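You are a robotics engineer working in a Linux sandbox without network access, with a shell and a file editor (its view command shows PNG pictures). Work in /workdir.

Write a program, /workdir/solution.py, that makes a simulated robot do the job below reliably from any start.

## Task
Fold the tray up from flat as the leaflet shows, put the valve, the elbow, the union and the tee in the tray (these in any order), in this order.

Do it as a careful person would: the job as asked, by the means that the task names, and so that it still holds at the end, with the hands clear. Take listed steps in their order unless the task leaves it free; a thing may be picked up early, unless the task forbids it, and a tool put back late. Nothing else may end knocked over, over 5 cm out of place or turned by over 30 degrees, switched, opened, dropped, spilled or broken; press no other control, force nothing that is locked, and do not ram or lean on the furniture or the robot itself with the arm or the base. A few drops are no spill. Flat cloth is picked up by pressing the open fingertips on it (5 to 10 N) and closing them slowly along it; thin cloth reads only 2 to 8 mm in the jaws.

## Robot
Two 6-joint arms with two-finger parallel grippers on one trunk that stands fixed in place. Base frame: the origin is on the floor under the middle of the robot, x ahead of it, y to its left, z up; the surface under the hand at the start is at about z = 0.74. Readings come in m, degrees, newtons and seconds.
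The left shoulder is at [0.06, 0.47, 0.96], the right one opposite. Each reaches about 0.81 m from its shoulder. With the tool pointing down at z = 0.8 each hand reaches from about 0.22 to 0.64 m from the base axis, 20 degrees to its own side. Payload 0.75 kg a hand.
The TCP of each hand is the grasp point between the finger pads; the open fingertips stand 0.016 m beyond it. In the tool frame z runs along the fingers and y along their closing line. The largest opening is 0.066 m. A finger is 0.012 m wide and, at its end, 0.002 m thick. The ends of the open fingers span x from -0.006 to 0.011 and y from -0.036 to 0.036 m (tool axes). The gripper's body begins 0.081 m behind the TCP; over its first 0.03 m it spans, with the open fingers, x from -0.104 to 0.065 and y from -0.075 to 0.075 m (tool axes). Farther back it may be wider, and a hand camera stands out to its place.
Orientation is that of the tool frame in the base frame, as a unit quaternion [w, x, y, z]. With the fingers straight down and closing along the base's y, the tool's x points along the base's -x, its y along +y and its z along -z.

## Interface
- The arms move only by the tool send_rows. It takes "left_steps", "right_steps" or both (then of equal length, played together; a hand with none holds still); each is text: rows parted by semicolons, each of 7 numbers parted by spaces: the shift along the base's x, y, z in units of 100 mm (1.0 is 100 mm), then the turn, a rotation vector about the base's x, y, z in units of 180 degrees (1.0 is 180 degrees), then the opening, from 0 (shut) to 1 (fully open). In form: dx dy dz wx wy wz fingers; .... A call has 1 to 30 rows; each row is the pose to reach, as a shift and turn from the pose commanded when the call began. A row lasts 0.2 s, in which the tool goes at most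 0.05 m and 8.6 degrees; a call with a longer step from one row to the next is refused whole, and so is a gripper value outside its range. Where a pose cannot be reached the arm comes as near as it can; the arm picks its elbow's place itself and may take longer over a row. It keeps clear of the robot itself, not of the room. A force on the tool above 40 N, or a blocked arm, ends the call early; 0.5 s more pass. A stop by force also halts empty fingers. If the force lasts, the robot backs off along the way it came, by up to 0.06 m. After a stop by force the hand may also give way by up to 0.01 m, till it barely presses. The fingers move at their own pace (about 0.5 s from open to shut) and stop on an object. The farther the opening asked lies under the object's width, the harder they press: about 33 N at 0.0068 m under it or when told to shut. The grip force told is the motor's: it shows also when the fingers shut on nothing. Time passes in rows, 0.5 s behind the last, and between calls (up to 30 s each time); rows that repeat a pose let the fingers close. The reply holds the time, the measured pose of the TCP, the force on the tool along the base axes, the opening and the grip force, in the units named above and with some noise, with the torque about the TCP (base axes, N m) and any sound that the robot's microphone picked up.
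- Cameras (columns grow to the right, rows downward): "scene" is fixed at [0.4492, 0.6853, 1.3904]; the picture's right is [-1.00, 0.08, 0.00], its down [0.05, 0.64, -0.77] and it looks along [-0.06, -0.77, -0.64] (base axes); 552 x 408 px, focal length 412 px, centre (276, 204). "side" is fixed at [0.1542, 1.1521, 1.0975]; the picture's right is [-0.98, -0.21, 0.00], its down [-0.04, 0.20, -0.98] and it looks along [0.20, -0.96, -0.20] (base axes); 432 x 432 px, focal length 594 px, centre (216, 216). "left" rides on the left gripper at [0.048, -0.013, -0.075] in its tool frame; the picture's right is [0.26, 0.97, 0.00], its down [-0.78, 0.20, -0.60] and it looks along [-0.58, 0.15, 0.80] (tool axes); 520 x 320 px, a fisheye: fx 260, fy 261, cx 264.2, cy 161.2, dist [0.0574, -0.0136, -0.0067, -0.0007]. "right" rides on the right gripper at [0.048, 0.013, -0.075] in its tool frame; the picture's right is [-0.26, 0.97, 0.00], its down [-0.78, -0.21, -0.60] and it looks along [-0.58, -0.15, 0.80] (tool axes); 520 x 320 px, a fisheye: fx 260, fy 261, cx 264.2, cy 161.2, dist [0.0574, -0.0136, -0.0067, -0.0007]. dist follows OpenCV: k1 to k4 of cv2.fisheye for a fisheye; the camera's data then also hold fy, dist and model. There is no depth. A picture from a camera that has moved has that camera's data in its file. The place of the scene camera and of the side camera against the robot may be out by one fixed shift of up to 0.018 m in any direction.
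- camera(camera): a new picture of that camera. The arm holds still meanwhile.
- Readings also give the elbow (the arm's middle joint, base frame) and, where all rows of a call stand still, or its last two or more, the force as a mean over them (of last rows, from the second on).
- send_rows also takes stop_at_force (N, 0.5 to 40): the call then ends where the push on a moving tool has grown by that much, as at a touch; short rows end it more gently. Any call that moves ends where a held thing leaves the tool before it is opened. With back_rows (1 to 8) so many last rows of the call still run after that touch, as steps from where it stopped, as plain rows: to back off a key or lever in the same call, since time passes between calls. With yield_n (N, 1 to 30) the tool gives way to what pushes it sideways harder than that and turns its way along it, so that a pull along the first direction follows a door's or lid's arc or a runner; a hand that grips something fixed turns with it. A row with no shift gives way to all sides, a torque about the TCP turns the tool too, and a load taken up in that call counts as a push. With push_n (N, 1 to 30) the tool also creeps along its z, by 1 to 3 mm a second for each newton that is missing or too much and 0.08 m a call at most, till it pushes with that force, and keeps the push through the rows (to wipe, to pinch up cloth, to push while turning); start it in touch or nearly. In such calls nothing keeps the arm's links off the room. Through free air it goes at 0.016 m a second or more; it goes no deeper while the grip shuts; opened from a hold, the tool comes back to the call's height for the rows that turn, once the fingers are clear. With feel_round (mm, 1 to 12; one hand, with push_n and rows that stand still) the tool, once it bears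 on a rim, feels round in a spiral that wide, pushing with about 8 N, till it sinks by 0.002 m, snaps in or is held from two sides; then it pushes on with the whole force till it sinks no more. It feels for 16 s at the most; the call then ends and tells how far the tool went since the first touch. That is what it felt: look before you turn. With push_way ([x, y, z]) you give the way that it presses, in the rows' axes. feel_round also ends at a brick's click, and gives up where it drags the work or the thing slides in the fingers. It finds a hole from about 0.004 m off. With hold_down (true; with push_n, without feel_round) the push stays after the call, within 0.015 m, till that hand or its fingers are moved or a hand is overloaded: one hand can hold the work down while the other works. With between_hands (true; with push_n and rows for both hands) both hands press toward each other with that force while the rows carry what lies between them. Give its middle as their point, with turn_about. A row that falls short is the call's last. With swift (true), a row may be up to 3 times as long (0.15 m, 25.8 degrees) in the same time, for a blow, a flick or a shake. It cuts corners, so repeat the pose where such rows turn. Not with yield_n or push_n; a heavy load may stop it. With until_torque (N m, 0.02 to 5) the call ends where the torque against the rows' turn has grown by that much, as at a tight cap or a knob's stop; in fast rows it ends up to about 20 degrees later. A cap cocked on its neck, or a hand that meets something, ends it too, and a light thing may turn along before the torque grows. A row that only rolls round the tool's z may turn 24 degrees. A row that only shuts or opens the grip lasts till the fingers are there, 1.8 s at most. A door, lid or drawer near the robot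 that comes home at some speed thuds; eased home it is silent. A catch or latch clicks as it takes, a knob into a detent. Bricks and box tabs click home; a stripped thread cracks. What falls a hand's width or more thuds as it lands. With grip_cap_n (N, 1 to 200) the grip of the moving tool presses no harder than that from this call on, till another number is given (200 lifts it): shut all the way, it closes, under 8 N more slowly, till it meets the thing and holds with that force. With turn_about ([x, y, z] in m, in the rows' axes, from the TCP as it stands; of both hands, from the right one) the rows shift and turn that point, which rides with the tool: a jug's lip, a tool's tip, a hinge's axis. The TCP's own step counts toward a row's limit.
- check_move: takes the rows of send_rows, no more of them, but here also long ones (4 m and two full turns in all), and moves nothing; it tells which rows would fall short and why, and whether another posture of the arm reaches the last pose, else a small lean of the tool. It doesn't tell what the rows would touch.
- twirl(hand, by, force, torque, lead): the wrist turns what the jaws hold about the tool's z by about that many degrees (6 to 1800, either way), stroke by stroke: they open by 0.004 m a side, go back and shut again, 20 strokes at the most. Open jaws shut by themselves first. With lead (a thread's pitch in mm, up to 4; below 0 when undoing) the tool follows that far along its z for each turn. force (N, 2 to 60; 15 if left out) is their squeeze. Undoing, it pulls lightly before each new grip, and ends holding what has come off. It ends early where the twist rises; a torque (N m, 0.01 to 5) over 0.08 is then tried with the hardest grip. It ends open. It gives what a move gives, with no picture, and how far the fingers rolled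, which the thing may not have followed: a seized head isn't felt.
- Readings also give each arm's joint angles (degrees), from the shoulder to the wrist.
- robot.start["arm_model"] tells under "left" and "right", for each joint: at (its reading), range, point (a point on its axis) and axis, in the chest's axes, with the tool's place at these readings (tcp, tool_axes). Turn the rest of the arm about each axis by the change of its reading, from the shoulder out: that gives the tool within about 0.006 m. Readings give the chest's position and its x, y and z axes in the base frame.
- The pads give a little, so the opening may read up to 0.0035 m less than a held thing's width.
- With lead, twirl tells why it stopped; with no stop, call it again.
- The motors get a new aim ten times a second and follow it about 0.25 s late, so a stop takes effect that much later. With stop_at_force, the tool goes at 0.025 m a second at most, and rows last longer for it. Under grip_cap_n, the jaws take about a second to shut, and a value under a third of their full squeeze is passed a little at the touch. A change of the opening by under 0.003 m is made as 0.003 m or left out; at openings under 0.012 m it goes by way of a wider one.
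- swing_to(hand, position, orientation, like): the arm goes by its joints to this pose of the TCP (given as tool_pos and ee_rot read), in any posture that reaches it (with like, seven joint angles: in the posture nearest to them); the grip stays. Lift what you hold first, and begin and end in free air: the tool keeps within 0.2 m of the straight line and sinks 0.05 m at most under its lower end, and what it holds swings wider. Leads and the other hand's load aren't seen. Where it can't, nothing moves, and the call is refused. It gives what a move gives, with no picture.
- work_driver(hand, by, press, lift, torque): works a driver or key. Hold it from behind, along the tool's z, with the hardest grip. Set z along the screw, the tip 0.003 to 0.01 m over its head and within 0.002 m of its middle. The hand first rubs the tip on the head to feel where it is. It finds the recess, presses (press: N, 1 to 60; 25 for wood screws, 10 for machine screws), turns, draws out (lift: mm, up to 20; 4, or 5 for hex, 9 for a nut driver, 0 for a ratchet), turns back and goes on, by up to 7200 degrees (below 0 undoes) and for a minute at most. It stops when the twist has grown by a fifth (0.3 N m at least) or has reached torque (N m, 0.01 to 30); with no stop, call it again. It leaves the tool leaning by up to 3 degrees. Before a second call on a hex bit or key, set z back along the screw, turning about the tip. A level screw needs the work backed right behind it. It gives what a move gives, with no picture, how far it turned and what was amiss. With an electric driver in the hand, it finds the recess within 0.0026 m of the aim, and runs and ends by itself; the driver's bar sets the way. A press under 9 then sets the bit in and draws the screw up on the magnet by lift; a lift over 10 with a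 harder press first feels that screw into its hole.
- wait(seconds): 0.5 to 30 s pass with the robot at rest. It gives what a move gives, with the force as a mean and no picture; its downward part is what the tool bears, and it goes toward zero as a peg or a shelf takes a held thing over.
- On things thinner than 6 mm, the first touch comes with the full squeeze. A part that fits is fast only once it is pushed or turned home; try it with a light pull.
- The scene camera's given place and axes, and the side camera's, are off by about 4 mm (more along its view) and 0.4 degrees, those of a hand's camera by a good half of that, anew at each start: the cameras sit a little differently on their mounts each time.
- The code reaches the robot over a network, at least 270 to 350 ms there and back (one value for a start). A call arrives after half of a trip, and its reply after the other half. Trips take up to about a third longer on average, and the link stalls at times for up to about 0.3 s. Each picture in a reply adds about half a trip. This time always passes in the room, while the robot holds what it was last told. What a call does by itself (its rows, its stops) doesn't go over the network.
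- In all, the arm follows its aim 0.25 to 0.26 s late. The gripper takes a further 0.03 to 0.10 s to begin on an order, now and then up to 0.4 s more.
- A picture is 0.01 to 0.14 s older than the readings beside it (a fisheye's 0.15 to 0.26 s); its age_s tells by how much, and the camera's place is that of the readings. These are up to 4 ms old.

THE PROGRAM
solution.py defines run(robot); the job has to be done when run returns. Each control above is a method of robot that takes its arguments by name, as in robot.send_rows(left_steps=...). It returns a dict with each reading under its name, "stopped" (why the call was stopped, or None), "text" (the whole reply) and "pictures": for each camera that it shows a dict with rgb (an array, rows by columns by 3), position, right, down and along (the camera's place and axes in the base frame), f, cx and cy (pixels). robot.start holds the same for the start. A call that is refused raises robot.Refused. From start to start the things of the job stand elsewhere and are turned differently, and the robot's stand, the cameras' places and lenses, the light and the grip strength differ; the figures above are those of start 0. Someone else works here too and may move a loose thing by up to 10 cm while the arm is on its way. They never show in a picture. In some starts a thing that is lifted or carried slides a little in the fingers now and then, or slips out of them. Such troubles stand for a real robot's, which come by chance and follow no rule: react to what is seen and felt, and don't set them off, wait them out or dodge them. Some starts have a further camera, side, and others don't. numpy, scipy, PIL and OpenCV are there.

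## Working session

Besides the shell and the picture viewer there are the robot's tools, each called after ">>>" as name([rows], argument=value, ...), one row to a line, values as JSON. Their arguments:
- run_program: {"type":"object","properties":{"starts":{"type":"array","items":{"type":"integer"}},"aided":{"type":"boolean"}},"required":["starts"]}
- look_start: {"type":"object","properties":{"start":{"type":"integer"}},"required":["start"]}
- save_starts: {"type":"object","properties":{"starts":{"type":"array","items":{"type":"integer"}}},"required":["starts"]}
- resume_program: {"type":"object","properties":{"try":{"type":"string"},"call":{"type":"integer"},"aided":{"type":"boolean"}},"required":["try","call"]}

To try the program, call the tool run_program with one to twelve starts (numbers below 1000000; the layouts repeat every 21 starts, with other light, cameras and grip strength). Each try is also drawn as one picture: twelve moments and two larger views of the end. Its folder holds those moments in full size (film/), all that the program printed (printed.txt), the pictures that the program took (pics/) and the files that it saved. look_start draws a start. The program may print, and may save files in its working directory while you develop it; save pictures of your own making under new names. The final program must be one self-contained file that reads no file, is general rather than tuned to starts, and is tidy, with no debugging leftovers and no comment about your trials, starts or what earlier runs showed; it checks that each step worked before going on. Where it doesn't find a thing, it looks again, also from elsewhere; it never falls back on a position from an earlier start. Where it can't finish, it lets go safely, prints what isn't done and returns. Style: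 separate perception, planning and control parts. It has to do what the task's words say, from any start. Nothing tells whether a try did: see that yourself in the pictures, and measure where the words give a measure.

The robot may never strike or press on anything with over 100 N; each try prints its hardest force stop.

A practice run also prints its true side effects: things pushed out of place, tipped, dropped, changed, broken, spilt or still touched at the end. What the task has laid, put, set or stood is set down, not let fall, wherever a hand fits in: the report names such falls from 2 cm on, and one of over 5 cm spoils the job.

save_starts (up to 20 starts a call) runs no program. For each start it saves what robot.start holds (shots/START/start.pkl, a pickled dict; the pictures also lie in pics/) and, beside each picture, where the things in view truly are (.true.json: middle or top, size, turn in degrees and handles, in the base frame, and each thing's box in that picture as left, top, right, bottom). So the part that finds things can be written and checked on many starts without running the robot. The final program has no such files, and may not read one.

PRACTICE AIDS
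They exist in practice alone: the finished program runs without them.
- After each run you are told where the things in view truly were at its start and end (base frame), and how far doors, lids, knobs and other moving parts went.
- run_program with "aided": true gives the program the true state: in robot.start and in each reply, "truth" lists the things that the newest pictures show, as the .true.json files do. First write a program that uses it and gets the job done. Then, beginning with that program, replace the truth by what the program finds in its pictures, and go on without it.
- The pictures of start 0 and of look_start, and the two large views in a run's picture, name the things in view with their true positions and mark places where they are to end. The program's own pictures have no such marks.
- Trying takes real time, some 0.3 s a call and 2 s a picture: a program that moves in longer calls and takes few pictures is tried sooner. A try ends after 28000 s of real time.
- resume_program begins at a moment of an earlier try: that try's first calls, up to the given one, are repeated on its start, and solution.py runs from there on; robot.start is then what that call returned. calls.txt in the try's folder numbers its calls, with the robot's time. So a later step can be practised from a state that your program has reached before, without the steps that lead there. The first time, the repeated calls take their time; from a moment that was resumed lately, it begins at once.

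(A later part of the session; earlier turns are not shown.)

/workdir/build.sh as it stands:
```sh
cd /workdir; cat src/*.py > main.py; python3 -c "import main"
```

```bash
cd /workdir && ls && wc -l src/*.py harness.py && cat dev.sh last.sh && cat src/0_base.py
```

```text
__pycache__
build.sh
common.py
dev.sh
harness.py
ikstudy.py
jerr.py
jfit.py
jfit2.py
jfit3.py
last.sh
lib.py
main.py
mont.py
ov.py
pics
runs
shots
show.py
solution.py
src
start0
t1.py
v
vis.py
  194 src/0_base.py
  249 src/1_see.py
   69 src/3_plan.py
  152 src/4_control.py
  126 src/5_job.py
   81 harness.py
  871 total
# usage: ./dev.sh "args of harness.go"
cd /workdir; sh build.sh; cat > solution.py <<EOF
import sys;sys.path.insert(0,'/workdir')
import harness
def run(robot): harness.go(robot,$1)
EOF
cd /workdir; r=$(ls runs | tail -1); echo $r; cat runs/$r/log.txt | cut -c1-220; tail -5 runs/$r/printed.txt | cut -c1-300; [ -n "$1" ] && python3 show.py ${r:0:3} "$@"
"""Fold the van stock tray up from flat, then put the four pipe fittings into it.

Lengths are in metres and forces in newtons. Joint angles are in radians, all other angles in
degrees. The tray's own axes are u (along it, toward the left arm), v (away from the robot) and z.
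"""
from collections import namedtuple

import cv2
import numpy as np
from scipy.ndimage import map_coordinates
from scipy.spatial.transform import Rotation

X, Y, Z = np.eye(3)
TABLE = 0.74
SIDE = {"left": 1, "right": -1}
HAND = {1: "left", -1: "right"}


class Trouble(Exception):
    """A step could not be carried out."""


# ======================================================================================
# Geometry
# ======================================================================================

def cos(degrees):
    return np.cos(np.radians(degrees))


def sin(degrees):
    return np.sin(np.radians(degrees))


def norm(vector):
    return np.linalg.norm(vector, axis=-1)


def unit(vector):
    return vector / (norm(vector)[..., None] + 1e-12)


def turn(vector):
    """The rotation matrix of a rotation vector."""
    x, y, z = vector
    angle = np.sqrt(x * x + y * y + z * z) + 1e-12
    skew = np.array([[0, -z, y], [z, 0, -x], [-y, x, 0]]) / angle
    return np.eye(3) + np.sin(angle) * skew + (1 - np.cos(angle)) * skew @ skew


def turn_vector(matrix):
    return Rotation.from_matrix(matrix).as_rotvec()


def nearest_rotation(matrix):
    left, _, right = np.linalg.svd(matrix)
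    return left @ right


def heading(degrees):
    return cos(degrees) * X + sin(degrees) * Y


class Chain:
    """The kinematics of one arm."""

    JOINTS = [0, 1, 3, 4, 5, 6]

    def __init__(self, model, chest):
        self.zero = np.radians(model["at"])[self.JOINTS]
        self.limits = np.radians(model["range"])[self.JOINTS]
        self.points = np.array(model["point"])[self.JOINTS] + chest
        self.axes = unit(np.array(model["axis"])[self.JOINTS])
        self.tcp = np.array(model["tcp"]) + chest
        self.tool = nearest_rotation(np.array(model["tool_axes"]).T)

    def forward(self, q):
        """The tool's place and orientation, the Jacobian there and the joints' places."""
        rot, shift, points, axes = np.eye(3), np.zeros(3), [], []
        for point, axis, angle in zip(self.points, self.axes, q - self.zero):
            points.append(rot @ point + shift)
            axes.append(rot @ axis)
            rot = rot @ turn(axis * angle)
            shift = points[-1] - rot @ point
        place, points, axes = rot @ self.tcp + shift, np.array(points), np.array(axes)
        return place, rot @ self.tool, np.vstack([np.cross(axes, place - points).T, axes.T]), points

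    def inverse(self, place, rot, q, margin=0.0):
        """The joint angles nearest to q for a tool pose, and how far they miss it."""
        weight = np.array([1, 1, 1, 0.2, 0.2, 0.2])
        for _ in range(80):
            now, now_rot, jacobian, _ = self.forward(q)
            error = weight * np.r_[place - now, turn_vector(rot @ now_rot.T)]
            if norm(error) < 5e-5:
                break
            jacobian = jacobian * weight[:, None]
            step = jacobian.T @ np.linalg.solve(jacobian @ jacobian.T + 1e-4 * np.eye(6), error)
            q = q + step * min(1.0, 0.3 / np.abs(step).max())
            q = np.clip(q, self.limits[:, 0] + margin, self.limits[:, 1] - margin)
        return q, norm(error)


# ======================================================================================
# The tray as a set of hinged panels
# ======================================================================================

CARD = 0.003
WALL_HINGE, WALL = 0.0715, 0.0585
EAR_HINGE = 0.105
END_HINGE, OUTER, TOP, INNER = 0.1083, 0.0581, 0.0066, 0.0567

PANEL_CORNERS_MM = {
    "floor": [(-108.3, -71.5), (108.3, -71.5), (108.3, 71.5), (-108.3, 71.5)],
    "wall": [(0, -105), (58.5, -105), (58.5, 105), (0, 105)],
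    "ear": [(0, 3.5), (64, 4), (67, 6.5), (67, 40.5), (44, 53), (0, 57)],
    "outer": [(0, -71.5), (58.1, -71.5), (58.1, 71.5), (0, 71.5)],
    "top": [(0, -68.5), (6.6, -68.5), (6.6, 68.5), (0, 68.5)],
    "inner": [(0, -68.5), (56.7, -66.5), (56.7, -50), (59.7, -48), (59.7, -27), (56.7, -25),
              (56.7, 25), (59.7, 27), (59.7, 48), (56.7, 50), (56.7, 66.5), (0, 68.5)],
}
HINGES = ([("wall", side) for side in (1, -1)]
          + [("ear", end, side) for end in (1, -1) for side in (1, -1)]
          + [(part, end) for end in (1, -1) for part in ("outer", "top", "inner")])

Rim = namedtuple("Rim", "points outward normal plain panel")


def panel_rim(corners_mm, spacing=0.008):
    """Points along a panel's rim, their outward ways, and whether they lie on a plain stretch."""
    corners = np.array(corners_mm) / 1000
    points, outward, plain = [], [], []
    for start, end in zip(corners, np.roll(corners, -1, axis=0)):
        length, along = norm(end - start), unit(end - start)
        count = max(1, round(length / spacing))
        for share in np.r_[0, (np.arange(count) + 0.5) / count]:
            points.append(start + share * (end - start))
            outward.append([along[1], -along[0]])
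            plain.append(share > 0 and length > 0.01)
    return np.array(points), np.array(outward), np.array(plain)


PANEL_RIMS = {name: panel_rim(corners) for name, corners in PANEL_CORNERS_MM.items()}


class Tray:
    """The tray at one place, with given hinge angles."""

    def __init__(self, x, y, yaw, angles=None):
        self.middle, self.yaw = np.array([x, y, TABLE]), yaw
        self.u, self.v = heading(yaw + 90), heading(yaw)
        self.angle = dict(zip(HINGES, np.zeros(len(HINGES)) if angles is None else angles))

    def point(self, u, v, z):
        return self.middle + u * self.u + v * self.v + z * Z

    def local(self, point):
        return (point - self.middle) @ np.array([self.u, self.v, Z]).T

    def end_panels(self, end):
        """Name, hinge point and direction of the three panels of one end flap."""
        panels, root, angle = [], self.point(end * END_HINGE, 0, CARD / 2), 0
        for name, length in (("outer", OUTER), ("top", TOP), ("inner", INNER)):
            angle += self.angle[name, end]
            along = end * self.u * cos(angle) + Z * sin(angle)
            panels.append((name, root, along))
            root = root + length * along
        return panels

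    def panels(self):
        """Name, origin and the two axes of every panel."""
        panels = [("floor", self.point(0, 0, CARD / 2), self.u, self.v)]
        for side in (1, -1):
            root, angle = self.point(0, side * WALL_HINGE, CARD / 2), self.angle["wall", side]
            along = side * self.v * cos(angle) + Z * sin(angle)
            inward = Z * cos(angle) - side * self.v * sin(angle)
            panels.append(("wall", root, along, self.u))
            for end in (1, -1):
                ear = self.angle["ear", end, side]
                panels.append(("ear", root + end * EAR_HINGE * self.u,
                               end * self.u * cos(ear) + inward * sin(ear), along))
        for end in (1, -1):
            panels += [panel + (self.v,) for panel in self.end_panels(end)]
        return panels

    def rim(self):
        parts = []
        for index, (name, origin, first, second) in enumerate(self.panels()):
            points, outward, plain = PANEL_RIMS[name]
            axes = np.array([first, second])
            parts.append((origin + points @ axes, outward @ axes,
                          np.tile(np.cross(first, second), (len(plain), 1)),
                          plain, np.full(len(plain), index)))
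        return Rim(*map(np.concatenate, zip(*parts)))
```

```bash
cd /workdir && cat src/1_see.py
```

```text
# ======================================================================================
# Perception: cameras
# ======================================================================================

class View:
    """One picture, with the camera's place as it was reported."""

    def __init__(self, name, picture, arm=None):
        self.name, self.rgb = name, picture["rgb"]
        self.reported = (np.array(picture["position"], float), nearest_rotation(
            np.column_stack([picture["right"], picture["down"], picture["along"]])))
        self.place, self.rot = self.reported
        self.dist = picture["dist"] if picture.get("model") == "fisheye" else None
        self.focal = np.array([picture["f"], picture.get("fy", picture["f"])])
        self.centre = np.array([picture["cx"], picture["cy"]]) - 0.5
        self.mount = arm.chain.forward(arm.read)[:3:2] if arm else None
        colour = self.rgb.astype(np.float32) + 4
        self.warmth = np.log(colour[..., 0] / colour[..., 2])
        self.light = colour.mean(axis=2)
        self.dark = 0.3 * np.percentile(self.light, 90)

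    def spread(self, angle):
        """The fisheye's image radius for a ray at this angle to its axis."""
        return angle * np.polyval(np.r_[self.dist[::-1], 1], angle ** 2)

    def project(self, points):
        local = (points - self.place) @ self.rot
        if self.dist is None:
            return self.centre + self.focal * local[..., :2] / np.maximum(local[..., 2:], 1e-3)
        radius = norm(local[..., :2]) + 1e-12
        angle = np.minimum(np.arctan2(radius, local[..., 2]), 1.5)
        return self.centre + self.focal * local[..., :2] * (self.spread(angle) / radius)[..., None]

    def sample(self, image, pixels, fill=np.nan, order=1):
        return map_coordinates(image, [pixels[..., 1], pixels[..., 0]], order=order, cval=fill)

    def learn_colours(self):
        """Take the warmth of the bare table from where the picture shows the table's plane."""
        x, y = np.meshgrid(np.arange(0.3, 0.64, 0.01), np.arange(-0.5, 0.5, 0.01))
        pixels = self.project(np.stack([x, y, 0 * x + TABLE], axis=-1))
        warmth = self.sample(self.warmth, pixels)[self.sample(self.light, pixels) > 1.5 * self.dark]
        self.table = np.percentile(warmth, 25) if len(warmth) > 50 else 0.05
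        self.cardness = (self.warmth - self.table) / CARD_WARMTH
        self.card = (self.cardness > 0.6) & (self.cardness < 1.9) & (self.light > 0.6 * self.dark)
        self.bare = (self.cardness < 0.45) & (self.light > self.dark)
        self.evidence = self.card.astype(np.float32) - self.bare


CARD_WARMTH = 0.45


# ======================================================================================
# Perception: the tray
# ======================================================================================

def silhouette_mask(view, rim):
    mask = np.zeros(view.light.shape, np.uint8)
    for face in (0.5, -0.5):
        pixels = np.round(view.project(rim.points + face * CARD * rim.normal) * 8).astype(np.int32)
        for panel in np.unique(rim.panel):
            cv2.fillPoly(mask, [pixels[rim.panel == panel]], 1, shift=3)
    return mask


def silhouette(view, tray):
    """The rim points on the tray's outline: indices, card faces, pixels and outward normals."""
    rim = tray.rim()
    sight = view.place - rim.points
    face = np.sign((sight * rim.normal).sum(1)) * np.where((sight * rim.outward).sum(1) > 0, -0.5, 0.5)
    lift = CARD * face[:, None] * rim.normal
    pixels = view.project(rim.points + lift)
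    along = view.project(rim.points + lift + 0.001 * np.cross(rim.normal, rim.outward)) - pixels
    normals = unit(along[:, ::-1] * [1, -1])
    inner = view.project(rim.points - lift - CARD * rim.outward)
    normals *= np.sign(((pixels - inner) * normals).sum(1))[:, None]
    mask = silhouette_mask(view, rim).astype(np.float32)
    free = rim.plain.copy()
    for distance in (2.5, 5):
        free &= view.sample(mask, pixels + distance * normals, fill=1) < 0.3
    return np.flatnonzero(free), face[free], pixels[free], normals[free]


def find_edges(view, pixels, normals, reach):
    """Along each normal, the nearest step from card to bare table, and whether there is one."""
    steps = np.arange(-reach - 5, reach + 5.1, 0.5)
    lines = pixels[:, None] + steps[:, None] * normals[:, None]

    def mean_over(values, first, last):
        return sum(np.roll(values, -k, axis=1) for k in range(first, last)) / (last - first)

    card = mean_over(view.sample(view.card.astype(np.float32), lines, 0), -10, -4)
    bare = mean_over(view.sample(view.bare.astype(np.float32), lines, 0), 4, 10)
    level = view.sample(np.clip(view.cardness, 0, 1), lines, 0)
    drop = mean_over(level, -4, 0) - mean_over(level, 1, 5)
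    score = np.where(np.minimum(card, bare) > 0.75, drop, 0) - 0.006 * np.abs(steps)
    score[:, :10] = score[:, -10:] = -1
    rows, best = np.arange(len(pixels)), score.argmax(axis=1)
    before, peak, after = (drop[rows, best + k] for k in (-1, 0, 1))
    shift = np.clip(0.25 * (after - before) / np.maximum(2 * peak - before - after, 0.02), -0.5, 0.5)
    return steps[best] + shift, score[rows, best] > 0.15


def outline_scores(view, tray, places, gap):
    """How well the tray's outline fits the picture at each of many places (x, y, yaw)."""
    rim = tray.rim()
    if any(abs(angle) > 20 for angle in tray.angle.values()):
        chosen = silhouette(view, tray)[0][::2]
    else:
        chosen = np.flatnonzero(rim.plain & (np.abs(tray.local(rim.points + 0.004 * rim.outward)[:, :2])
                                             > [0.232, 0.115]).any(axis=1))[::2]
    points = rim.points[chosen]
    out = unit(np.cross(view.place - points, np.cross(rim.normal, rim.outward)[chosen]))
    out *= np.sign((out * rim.outward[chosen]).sum(1))[:, None]
    level = np.abs(rim.normal[chosen, 2:]) > 0.94
    out = np.where(level, rim.outward[chosen], out)
    u, v = heading(places[:, 2:] + 90), heading(places[:, 2:])
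    middles = np.column_stack([places[:, :2], np.full(len(places), TABLE)])
    found = []
    for way in (-1, 1):
        local = tray.local(points + way * gap * out)
        world = middles[:, None] + local[:, :1] * u[:, None] + local[:, 1:2] * v[:, None] + local[:, 2:] * Z
        found.append(-way * view.sample(view.evidence, view.project(world), 0, order=0))
    return np.minimum(*found).sum(axis=1)


class Tracker:
    """Kalman filter for the tray's place and hinges, and for the errors of arms and cameras."""

    PLACE, ANGLES = slice(0, 3), slice(3, 15)
    CAMERA = {"left": slice(15, 27), "right": slice(27, 39), "scene": slice(39, 45)}
    ARM_SIGMA = np.r_[np.radians([0.5, 0.5, 0.5, 1.5, 1.5, 3]), [0.002] * 3, [0.005] * 3]
    SCENE_SIGMA = np.r_[[0.012] * 3, [0.01] * 3]
    WOBBLE = np.r_[[0.001] * 3, [0.005] * 3]
    PIXEL_SIGMA = 2.0

    def __init__(self):
        self.state = np.zeros(45)
        self.state[self.PLACE] = 0.42, 0, 0
        self.cov = np.diag(np.r_[0.1, 0.1, 30, [0.3] * 12, self.ARM_SIGMA, self.ARM_SIGMA,
                                 self.SCENE_SIGMA] ** 2)

    def tray(self, state=None):
        state = self.state if state is None else state
        return Tray(*state[self.PLACE], state[self.ANGLES])

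    def joint_offsets(self, hand):
        return self.state[self.CAMERA[hand]][:6]

    def reset(self, index, value, sigma):
        self.cov[index, :] = self.cov[:, index] = 0
        self.state[index], self.cov[index, index] = value, sigma ** 2

    def expect_place(self, place, shift=0.012, yaw=4.0):
        for index, sigma in enumerate((shift, shift, yaw)):
            self.reset(index, place[index], sigma)

    def expect_angle(self, hinge, angle, sigma):
        self.reset(self.ANGLES.start + HINGES.index(hinge), angle, sigma)

    def loosen(self, shift=0.008, yaw=3.0, angle=1.0):
        """Allow for the tray having been handled since it was last seen."""
        self.cov[:15, :15] += np.diag(np.r_[shift, shift, yaw, [angle] * 12] ** 2)

    def aim(self, view, state=None):
        """Give the view the camera pose that the state holds to be true."""
        state = self.state if state is None else state
        place, rot = view.reported
        errors = state[self.CAMERA[view.name]]
        place, rot = place + rot @ errors[-6:-3], rot @ turn(errors[-3:])
        if view.mount:
            tcp, jacobian = view.mount
            twist = jacobian @ errors[:6] + (state[45:] if len(state) > 45 else 0)
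            place, rot = tcp + twist[:3] + turn(twist[3:]) @ (place - tcp), turn(twist[3:]) @ rot
        view.place, view.rot = place, rot

    def search(self, views, xs, ys, yaws, gap):
        """Put the tray at the place on the grid where its outline fits the views best."""
        places = np.stack(np.meshgrid(xs, ys, yaws), axis=-1).reshape(-1, 3)
        scores = sum(outline_scores(view, self.tray(), places, gap) for view in views)
        self.expect_place(places[scores.argmax()])

    def choose_angles(self, views, hinges, options, sigma):
        """Set some hinges to the option whose silhouette covers the most card and the least table."""
        scores = []
        for option in options:
            tray = self.tray()
            tray.angle.update(zip(hinges, option))
            scores.append(sum((view.evidence * silhouette_mask(view, tray.rim())).sum() for view in views))
        for hinge, angle in zip(hinges, options[int(np.argmax(scores))]):
            self.expect_angle(hinge, angle, sigma)

    def linearise(self, view, state, reach):
        """The outline's distances from the picture's edges, and their slopes over the state."""
        self.aim(view, state[0])
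        chosen, face, pixels, normals = silhouette(view, self.tray(state[0]))
        if not len(chosen):
            return np.zeros(0), np.zeros((0, len(state[0]))), 0
        distance, found = find_edges(view, pixels, normals, reach)
        open_view = sum(np.abs(view.sample(view.evidence, pixels + way * normals, 0)) for way in (-5, 5)) > 1.8
        chosen, face, normals = chosen[found], face[found, None], normals[found]

        def along_normals(trial, points):
            self.aim(view, trial)
            return (view.project(points) * normals).sum(1)

        def outline(trial):
            rim = self.tray(trial).rim()
            return rim.points[chosen] + CARD * face * rim.normal[chosen]

        points = outline(state[0])
        base, slopes = along_normals(state[0], points), np.zeros((len(chosen), len(state[0])))
        for index in np.r_[:15, self.CAMERA[view.name], 45:51]:
            trial = state[0].copy()
            trial[index] += 1e-5
            slopes[:, index] = (along_normals(trial, outline(trial) if index < 15 else points) - base) / 1e-5
        return distance[found], slopes, open_view.sum()

    def update(self, views):
        """Fit the views, and keep the result if it explains the edges in them. Tells if it did."""
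        size = len(self.state)
        prior = np.r_[self.state, np.zeros(6 * len(views))]
        information = np.diag(np.r_[np.zeros(size), np.tile(self.WOBBLE ** -2, len(views))])
        information[:size, :size] = np.linalg.inv(self.cov)
        state = prior.copy()
        for reach in (26, 18, 12, 7, 4, 3):
            distances, slopes, visible = [], [], 0
            for number, view in enumerate(views):
                own = np.r_[:size, size + 6 * number:size + 6 * number + 6]
                distance, slope, count = self.linearise(view, [state[own]], reach)
                slopes.append(np.zeros((len(distance), len(state))))
                slopes[-1][:, own] = slope
                distances.append(distance)
                visible += count
            distances, slopes, step = np.concatenate(distances), np.vstack(slopes), np.zeros(len(state))
            for scale in (reach / 2, reach / 3, reach / 4):
                scale = max(scale, 1.0)
                weight = 1 / (1 + ((distances - slopes @ step) / scale) ** 2) / max(scale, self.PIXEL_SIGMA) ** 2
                hessian = information + slopes.T @ (slopes * weight[:, None])
                step = np.linalg.solve(hessian, slopes.T @ (weight * distances) - information @ (state - prior))
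            state = state + step
        self.matched, self.visible = (np.abs(distances - slopes @ step) < 2).sum(), visible
        good = self.matched >= max(30, 0.7 * visible)
        if good:
            self.state, self.cov = state[:size], np.linalg.inv(hessian)[:size, :size]
        for number, view in enumerate(views):
            self.aim(view, np.r_[state[:size], state[size + 6 * number:][:6]] if good else None)
        return good
```

```bash
cd /workdir && cat src/3_plan.py src/4_control.py
```

```text
# ======================================================================================
# Planning: hand poses and paths
# ======================================================================================

TIP, JAW = 0.016, 0.033
NO_FORCE = np.zeros(3)
Way = namedtuple("Way", "place rot grip force", defaults=(NO_FORCE,))


def upright(camera_side):
    """Fingers straight down, with the hand's camera on the given side."""
    return np.column_stack([camera_side, np.cross(-Z, camera_side), -Z])


def leaning(rot, *leans):
    """The orientation after tipping the hand toward each (level direction, angle) in turn."""
    for direction, angle in leans:
        rot = turn(np.cross(Z, direction) * np.radians(angle)) @ rot
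    return rot


def crosswise(tray, end, lean, roll=0):
    """Jaws closing across the tray; the hand leans toward that end, and by roll toward +v."""
    return leaning(upright(end * tray.u), (end * tray.u, lean), (tray.v, roll))


def lengthwise(tray, end, lean):
    """Jaws closing along the tray; the hand leans toward that end."""
    return leaning(upright(-tray.v), (end * tray.u, lean))


def fingertip_at(point, rot, finger=None, force=NO_FORCE):
    """The shut fingertips at a point, or the tip of the open finger that lies toward `finger`."""
    across = 0 if finger is None else JAW * np.sign(rot[:, 1] @ finger)
    rise = 0.006 * abs(rot[2, 0]) + 0.002 * abs(rot[2, 1])
    return Way(point + rise * Z - rot @ [0, across, TIP], rot, float(finger is not None), force)


def raised(way, height):
    return way._replace(place=way.place + height * Z, force=NO_FORCE)


def lookout(tray, end):
    """A pose from which the hand's camera sees the tray along its length."""
    return fingertip_at(tray.point(end * 0.17, 0, 0.17), crosswise(tray, end, 8))._replace(grip=1.0)


def drag_path(start, goal, end):
    """Pressed fingertips at one end of the flat blank, as it is slid from start to goal."""
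    path = []
    for share in np.linspace(0, 1, 7):
        x, y, _ = start.middle + share * (goal.middle - start.middle)
        tray = Tray(x, y, start.yaw + share * (goal.yaw - start.yaw))
        rot = leaning(upright(end * Y), (unit(end * Y - X), 25))
        path.append(fingertip_at(tray.point(end * 0.125, 0, CARD), rot, force=-7 * Z))
    return path


def edge_arc(hinge, outward, radius, angles, rots, squeezes, torque):
    """A finger that follows a card edge round a hinge, pressing toward the hinge as it goes."""
    path = []
    for angle, rot, squeeze in zip(angles, rots, squeezes):
        radial = outward * cos(angle) + Z * sin(angle)
        onward = Z * cos(angle) - outward * sin(angle)
        bend = torque / radius * min(1.0, (angle - angles[0]) / 20)
        path.append(fingertip_at(hinge + radius * radial, rot, outward, bend * onward - squeeze * radial))
    return path


# ======================================================================================
# Control
# ======================================================================================

class Arm:
    """Turns true tool poses and forces into commands, allowing for sag, friction and give."""

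    FRICTION = np.radians([0.23, 0.72, 0.53, 0.23, 0.18, 0.33])
    SAG = np.radians([0, 2.3, 1.8, 4.0, 2.0, 0])
    GIVE = np.radians([0.78, 0.26, 0.32, 0.68, 0.40, 1.6])

    def __init__(self, name, start):
        self.name = name
        self.chain = Chain(start["arm_model"][name], np.array(start["chest position"]))
        self.offsets, self.bias, self.trend = np.zeros(6), np.zeros(6), np.zeros(6)
        self.take_reading(start)
        self.restart()

    def take_reading(self, reply):
        w, x, y, z = reply[self.name + "_ee_rot"]
        rough = np.radians(reply[self.name + "_joint angles"])[Chain.JOINTS]
        self.read = self.chain.inverse(np.array(reply[self.name + "_tool_pos"]),
                                       Rotation.from_quat([x, y, z, w]).as_matrix(), rough, margin=-0.1)[0]
        self.opening = reply[self.name + "_opening"]

    def pose(self):
        return self.chain.forward(self.read + self.offsets)[:2]

    def restart(self):
        """Go on from where the arm stands, as if it hung free there."""
        self.q = self.pushed = self.read + self.offsets
        self.goal = Way(*self.pose(), self.goal.grip if hasattr(self, "goal") else 1.0)
        self.trend = np.zeros(6)
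        self.sent = self.command(self.goal)

    def reaches(self, way):
        return self.chain.inverse(way.place, way.rot, self.q, margin=0.04)[1] < 1e-3

    def command(self, way):
        """The pose to ask for so that the tool comes to the way's pose and exerts its force."""
        self.q, miss = self.chain.inverse(way.place, way.rot, self.q)
        if miss > 0.012:
            raise Trouble(f"the {self.name} hand cannot reach {np.round(way.place, 2)}")
        place, rot, jacobian, joints = self.chain.forward(self.q)
        pushed = self.q + self.GIVE * (jacobian[:3].T @ way.force)
        self.trend = np.clip(self.trend + (pushed - self.pushed) / 0.002, -1, 1)
        self.pushed = pushed
        loads = np.array([joints[4]] * 3 + [place] * 3)
        sag = self.SAG * (np.cross(Z, loads - joints) * jacobian[3:].T).sum(1)
        q = pushed - self.offsets - self.bias - sag + self.FRICTION * self.trend
        return self.chain.forward(np.clip(q, self.chain.limits[:, 0] + 0.01, self.chain.limits[:, 1] - 0.01))[:2]

    def miss(self):
        """How far the fingertips are from their goal."""
        place, rot = self.pose()
        return max(norm(place - self.goal.place + (rot - self.goal.rot) @ [0, y, TIP]) for y in (-JAW, JAW))

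    def correct(self):
        """Learn from the miss of a free-hanging arm, so that the next command makes up for it."""
        error = self.read + self.offsets - self.q
        error = np.where(np.abs(error) > 0.002, error, 0)
        self.bias = np.clip(self.bias + 0.7 * error, -0.02, 0.02)
        self.trend = np.where(error != 0, -np.sign(error), self.trend)


def blend(first, second, share):
    rot = turn(share * turn_vector(second.rot @ first.rot.T)) @ first.rot
    return Way(first.place + share * (second.place - first.place), rot, second.grip,
               first.force + share * (second.force - first.force))


class Hands:
    """Moves one arm or both along paths of ways, and takes pictures."""

    def __init__(self, robot):
        self.robot = robot
        self.arm = {name: Arm(name, robot.start) for name in SIDE}
        self.heard = ""

    def take(self, reply):
        for arm in self.arm.values():
            arm.take_reading(reply)
        self.heard += reply["text"]

    def picture(self, camera):
        return View(camera, self.robot.camera(camera=camera)["pictures"][camera], self.arm.get(camera))

    def anchor(self, hand):
        """Give a free-hanging arm an absolute command, so that relative ones count from a known pose."""
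        arm = self.arm[hand]
        arm.restart()
        x, y, z, w = Rotation.from_matrix(arm.sent[1]).as_quat()
        self.take(self.robot.swing_to(hand=hand, position=arm.sent[0].tolist(), orientation=[w, x, y, z]))

    def move(self, paths, step=0.03, **options):
        """Follow a path for each named hand, both in step, by at most `step` a row."""
        rows = {hand: [] for hand in paths}
        for index in range(max(map(len, paths.values()))):
            legs = {hand: (self.arm[hand].goal, path[min(index, len(path) - 1)]) for hand, path in paths.items()}
            count = max(max((norm(b.place - a.place) + 0.002 * norm(b.force - a.force)) / step,
                            norm(turn_vector(b.rot @ a.rot.T)) / min(0.115, 6 * step), 1) for a, b in legs.values())
            count = int(np.ceil(count))
            for hand, (first, second) in legs.items():
                arm = self.arm[hand]
                rows[hand] += [arm.command(blend(first, second, k / count)) + (second.grip,)
                               for k in range(1, count + 1)]
                arm.goal = second
        self.send(rows, **options)

    def send(self, rows, **options):
        rows = self.within_row_limits(rows)
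        for first in range(0, len(next(iter(rows.values()))), 30):
            steps = {}
            for hand, poses in rows.items():
                place, rot = self.arm[hand].sent
                steps[hand + "_steps"] = ";".join(
                    " ".join(f"{value:.5f}" for value in np.r_[10 * (p - place), turn_vector(r @ rot.T) / np.pi, grip])
                    for p, r, grip in poses[first:first + 30])
                self.arm[hand].sent = poses[first:first + 30][-1][:2]
            reply = self.robot.send_rows(**steps, **options)
            self.take(reply)
            if reply["stopped"] or "out of reach" in reply["text"]:
                for hand in rows:
                    self.arm[hand].restart()
                raise Trouble(f"a move ended early: {reply['stopped'] or 'out of reach'}")

    def within_row_limits(self, rows):
        """The same rows, with more put in wherever one would be too long."""
        out = {hand: [] for hand in rows}
        last = {hand: Way(*self.arm[hand].sent, 0) for hand in rows}
        for poses in zip(*rows.values()):
            ways = {hand: Way(*pose) for hand, pose in zip(rows, poses)}
            count = 1 + int(max(max(norm(way.place - last[hand].place) / 0.048,
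                                    norm(turn_vector(way.rot @ last[hand].rot.T)) / 0.145)
                                for hand, way in ways.items()))
            for hand, way in ways.items():
                out[hand] += [blend(last[hand], way, k / count)[:3] for k in range(1, count + 1)]
            last = ways
        return out

    def reach(self, paths, within=0.003):
        """Follow paths through free air, and correct the hands at their ends."""
        self.move(paths)
        for _ in range(3):
            off = [hand for hand in paths if self.arm[hand].miss() > within]
            if not off:
                break
            for hand in off:
                self.arm[hand].correct()
            self.move({hand: [self.arm[hand].goal] for hand in off})
```

```bash
cd /workdir && cat src/5_job.py harness.py ov.py
```

```text
# ======================================================================================
# The job
# ======================================================================================

class Job:
    def __init__(self, robot):
        self.hands, self.tracker = Hands(robot), Tracker()

    # ---------------------------------------------------------------- looking

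    def views(self, *cameras):
        views = [self.hands.picture(camera) for camera in cameras]
        for view in views:
            self.tracker.aim(view)
            view.learn_colours()
        return views

    def fit(self, views):
        good = self.tracker.update(views)
        for hand, arm in self.hands.arm.items():
            arm.offsets = self.tracker.joint_offsets(hand).copy()
        return good

    def above(self, hand, way, height=0.11):
        """A path to a way that leads up, over and down."""
        now = self.hands.arm[hand].goal
        level = max(TABLE + height + TIP, min(now.place[2], way.place[2]))
        return [raised(now, max(0, level - now.place[2])), raised(way, max(0, level - way.place[2])), way]

    def stand_back(self):
        tray = self.tracker.tray()
        self.hands.move({hand: self.above(hand, lookout(tray, end)) for hand, end in SIDE.items()})

    def find_blank(self):
        for hand in SIDE:
            self.hands.anchor(hand)
        self.hands.move({hand: [raised(lookout(Tray(0.40, end * 0.05, 0), end), 0.08)] for hand, end in SIDE.items()})
        views = self.views("left", "right", "scene")
        self.tracker.search(views, np.arange(0.28, 0.58, 0.015), np.arange(-0.27, 0.27, 0.015), np.arange(-90, 90, 5), 0.016)
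        print("found", self.fit(views))

    def look(self, hinges=(), options=(), sigma=6):
        self.stand_back()
        self.tracker.loosen()
        views = self.views("left", "right")
        if hinges:
            self.fit(views)
            self.tracker.loosen(0.003, 1)
            self.tracker.choose_angles(views, hinges, options, sigma)
        if not self.fit(views):
            print("lost")

    # ---------------------------------------------------------------- folding

    def place_blank(self):
        goal = Tray(0.41, 0, 15)
        for _ in range(3):
            tray = self.tracker.tray()
            if norm(tray.middle - goal.middle) < 0.015 and abs(tray.yaw - goal.yaw) < 4:
                return
            paths = {hand: drag_path(tray, goal, end) for hand, end in SIDE.items()}
            self.hands.reach({hand: self.above(hand, raised(path[0], 0.015)) for hand, path in paths.items()})
            self.hands.move({hand: [raised(path[0], 0)] + path + [raised(path[-1], 0), raised(path[-1], 0.02)]
                             for hand, path in paths.items()}, step=0.01)
            self.tracker.expect_place([*goal.middle[:2], goal.yaw])
            self.look()

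    def hold_down(self, holder, hold, worker, ready):
        self.hands.reach({holder: self.above(holder, raised(hold, 0.015)), worker: self.above(worker, ready)})
        self.hands.move({holder: [raised(hold, 0), hold]}, step=0.012)

    def let_go(self, holder):
        hold = self.hands.arm[holder].goal
        self.hands.move({holder: [raised(hold, 0), raised(hold, 0.025)]}, step=0.008)

    def crease_wall(self, side):
        """Hold one long wall flat and lift the blank by its other edge, so that the crease gives."""
        tray = self.tracker.tray()
        holder, worker, outward = HAND[side], HAND[-side], -side * tray.v
        hold = fingertip_at(tray.point(side * 0.005, side * 0.09, CARD), crosswise(tray, side, 35, side * 10), force=-26 * Z)
        angles = np.arange(0, 51, 5)
        lean, roll = (0, 20) if side > 0 else (25, 12)
        rots = [crosswise(tray, -side, lean, -side * (roll - 0.4 * angle)) for angle in angles]
        radius = 2 * WALL_HINGE + WALL * cos(tray.angle["wall", -side])
        path = edge_arc(tray.point(-side * 0.005, side * WALL_HINGE, 0), outward, radius, angles, rots, [11 if side > 0 else 8] * len(angles), 0.4)
        beside = path[0]._replace(place=path[0].place + 0.008 * outward, force=-3 * Z)
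        self.hold_down(holder, hold, worker, raised(beside, 0.015))
        self.hands.move({worker: [raised(beside, 0), beside, path[0]._replace(force=path[0].force - 3 * Z)]}, step=0.008)
        self.hands.move({worker: path}, step=0.008)
        back = path[5]._replace(force=path[5].force / 2)
        self.hands.move({worker: [path[8], back, back._replace(place=back.place + 0.025 * outward, force=NO_FORCE)]}, step=0.01)
        self.let_go(holder)
        self.look([("wall", side)], [[angle] for angle in range(0, 41, 5)])

    def raise_wall(self, side, last=115):
        tray = self.tracker.tray()
        worker, holder, outward = HAND[side], HAND[-side], side * tray.v
        hold = fingertip_at(tray.point(-side * 0.015, -side * 0.005, CARD), lengthwise(tray, -side, 30), force=-28 * Z)
        first = tray.angle["wall", side]
        rot = crosswise(tray, side, 28, side * 12)
        hinge, path = tray.point(side * 0.025, side * WALL_HINGE, CARD / 2), []
        depth = min(0.016, WALL * sin(first) - 0.002)
        for angle in np.linspace(first, last, 14):
            radial = outward * cos(angle) + Z * sin(angle)
            onward = Z * cos(angle) - outward * sin(angle)
            pad = -Z * cos(16) - outward * sin(16) if angle < 74 else -radial
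            force = 7 * min(1, (angle - first) / 20) * onward - 8 * np.clip((75 - angle) / 40, 0, 1) * radial
            path.append(fingertip_at(hinge + WALL * radial - CARD / 2 * onward + depth * pad - 0.003 * Z, rot, outward, force))
        beside = fingertip_at(tray.point(side * 0.025, side * (WALL_HINGE + WALL + 0.01), 0.002), rot, outward)
        self.hold_down(holder, hold, worker, raised(beside, 0.015))
        self.hands.move({worker: [beside] + path[:5]}, step=0.008)
        self.hands.move({worker: path[5:10]}, step=0.008)
        self.hands.move({worker: path[10:]}, step=0.008)
        self.hands.move({worker: [raised(path[9], 0), fingertip_at(tray.point(side * 0.025, side * 0.105, 0.05), rot, outward)]}, step=0.012)
        self.let_go(holder)
        self.look([("wall", side)], [[angle] for angle in range(0, 111, 5)])

    def steps(self):
        return [self.find_blank, self.place_blank, lambda: self.crease_wall(1), lambda: self.crease_wall(-1),
                lambda: self.raise_wall(1), lambda: self.raise_wall(-1)]


def run(robot):
    for step in Job(robot).steps():
        step()
"dev harness: logs calls, saves pictures and checkpoints; not part of the final program"
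import sys,os,pickle,traceback,time,numpy as np,cv2
import main as M
np.set_printoptions(precision=4,suppress=True,linewidth=220)
class Proxy:
    def __init__(s,robot,n=0): s.r=robot;s.start=robot.start;s.Refused=robot.Refused;s.n=n;s.truth={};s.seen=[];s.tr(robot.start);s.t=0
    def tr(s,r):
        for t in r.get('truth',[]): s.truth[t['name']]=t
        s.seen=[t['name'] for t in r.get('truth',[])];s.t=r.get('time',getattr(s,'t',0))
    def __getattr__(s,k):
        f=getattr(s.r,k)
        def g(**kw):
            try: r=f(**kw)
            except s.Refused as e: print('   !! refused',k,str(e)[:200]);raise
            s.n+=1;s.tr(r);s.last=r
            for l in r['text'].split('\n'):
                if l and not l.startswith(('left_','right_','time','chest','left joints','right joints')) and k!='camera': print('   !!',s.n,l[:200])
            return r
        return g
    def tray(s):
        "true tray as M.Tray (angles known for seen parts only)"
        T=s.truth
        if 'tray' not in T: return None
        t=T['tray'];yaw=t['yaw']
        for n in('tray front wall','tray back wall'):
            if n in s.seen and t['tilt']<3: ax=T[n]['axis'];yaw=np.degrees(np.arctan2(ax[1],ax[0]))
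        ref=getattr(s,'yaw',0);y=(yaw-90-ref+90)%180-90+ref;e=1 if abs((t['yaw']-90-y+180)%360-180)<90 else -1
        tr=M.Tray(*t['centre'][:2],y);E={'right':e,'left':-e};S={'front':e,'back':-e};tr.known=[]
        for n,x in T.items():
            if 'now' not in x: continue
            w=n.split()[1:]
            k=('wall',S[w[0]]) if w[0] in S else ('ear',E[w[0]],S[w[1]]) if w[-1]=='ear' else ('top',E[w[0]]) if w[-1]=='top' else (w[1],E[w[0]])
            tr.angle[k]=x['now']
            if n in s.seen: tr.known.append(k)
        tr.tilt=t['tilt'];return tr
def fmt(t):
    a=['%.0f'%t.angle[k]+('' if k in getattr(t,'known',M.HINGES) else '?') for k in M.HINGES]
    return '(%.0f %.0f %.1f%s) W %s E %s L %s R %s'%(t.middle[0]*1e3,t.middle[1]*1e3,t.yaw,' t%d'%t.tilt if getattr(t,'tilt',0) else '',' '.join(a[:2]),' '.join(a[2:6]),' '.join(a[6:9]),' '.join(a[9:]))
def overlay(view,tray):
    im=view.rgb.copy();rim=tray.rim()
    for q in view.project(rim.points[rim.plain]): cv2.circle(im,tuple(np.round(q).astype(int)),0,(0,0,255),-1)
    return im
def go(robot,resume=None,first=0,last=99,verbose=True,extra=None):
    sys.stdout=open('log.txt','w',buffering=1);os.makedirs('st',exist_ok=True)
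    P=Proxy(robot)
    if resume:
        import glob
        job,P.n,P.truth=pickle.load(open(glob.glob(f'/workdir/runs/{resume}*/st/ck{first}.pkl')[0],'rb'));job.hands.robot=P;P.tr(robot.start)
    else: job=M.Job(P)
    move,pic,upd=M.Hands.move,M.Hands.picture,M.Tracker.update
    def move2(self,paths,*a,**kw):
        try: move(self,paths,*a,**kw)
        finally:
          if verbose:
            o=f'[{P.n}]';est=job.tracker.tray()
            for h in paths:
                A=self.arm[h];p,R=A.pose();e=np.array([est.u,est.v,M.Z])@(p-A.goal.place)*1e3
                o+=' %s e=%s/%.1f'%(h[0],np.round(e).astype(int),np.degrees(M.norm(M.turn_vector(R@A.goal.rot.T))))
                if M.norm(A.goal.force)>0 or M.norm(e)>8:o+=' F=%s'%np.round(np.array([est.u,est.v,M.Z])@P.last[h+'_wrist_force']).astype(int)
            t=P.tray();print(o,fmt(t) if t else '')
    def pic2(self,cam):
        v=pic(self,cam);v.n=P.n;pickle.dump(dict(view=v,cam=cam,pic={'rgb':v.rgb},truth=P.truth,seen=P.seen,tray=P.tray(),state=job.tracker.state,cov=job.tracker.cov) if 0 else dict(cam=cam,pic=P.last['pictures'][cam],mount=v.mount,truth=P.truth,seen=P.seen,tray=P.tray(),state=job.tracker.state,cov=job.tracker.cov),open(f'st/pic{P.n}.pkl','wb'));return v
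    def upd2(self,views,*a,**kw):
        s0,c0=self.state.copy(),self.cov.copy()
        g=upd(self,views,*a,**kw);P.yaw=self.tray().yaw;t=P.tray()
        pickle.dump(dict(state=s0,cov=c0,pics=[v.n for v in views],after=self.state.copy(),good=g),open(f'st/fit{P.n}.pkl','wb'))
        for v in views: cv2.imwrite(f'st/ov{v.n}.png',overlay(v,self.tray())[...,::-1])
        print(f'[{P.n}] FIT',g,self.matched,self.visible,fmt(self.tray()),'\n      true',fmt(t) if t else '');return g
    M.Hands.move,M.Hands.picture,M.Tracker.update=move2,pic2,upd2
    try:
        for i,step in enumerate(job.steps()):
            if i<first:continue
            job.hands.robot=None;pickle.dump((job,P.n,P.truth),open(f'st/ck{i}.pkl','wb'));job.hands.robot=P
            print(f'== step {i} at call {P.n} t={P.t}')
            if i>last:break
            step()
        else:
            job.hands.robot=None;pickle.dump((job,P.n,P.truth),open(f'st/ck{i+1}.pkl','wb'));job.hands.robot=P;print(f'== step {i+1} at call {P.n} t={P.t}')
        if extra: extra(job,P)
    except Exception: traceback.print_exc(file=sys.stdout)
    finally: M.Hands.move,M.Hands.picture,M.Tracker.update=move,pic,upd
import sys,glob,os
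from mont import *
run=sorted(glob.glob(f'/workdir/runs/{sys.argv[1]}*'))[-1]
lo,hi=map(int,sys.argv[2].split('-'));cols=int(sys.argv[3]);sc=float(sys.argv[4])
fs=sorted((int(f.split('pic')[-1][:-4]),f) for f in glob.glob(run+'/st/pic*.pkl'));ims=[];L=[]
for n,f in fs:
    if lo<=n<=hi:
        o=f'{run}/st/ov{n}.png';ims.append(cv2.imread(o)[...,::-1] if os.path.exists(o) else pickle.load(open(f,'rb'))['pic']['rgb']);L.append(n)
mont(ims,cols,'/workdir/v/a.png',L,sc)
```

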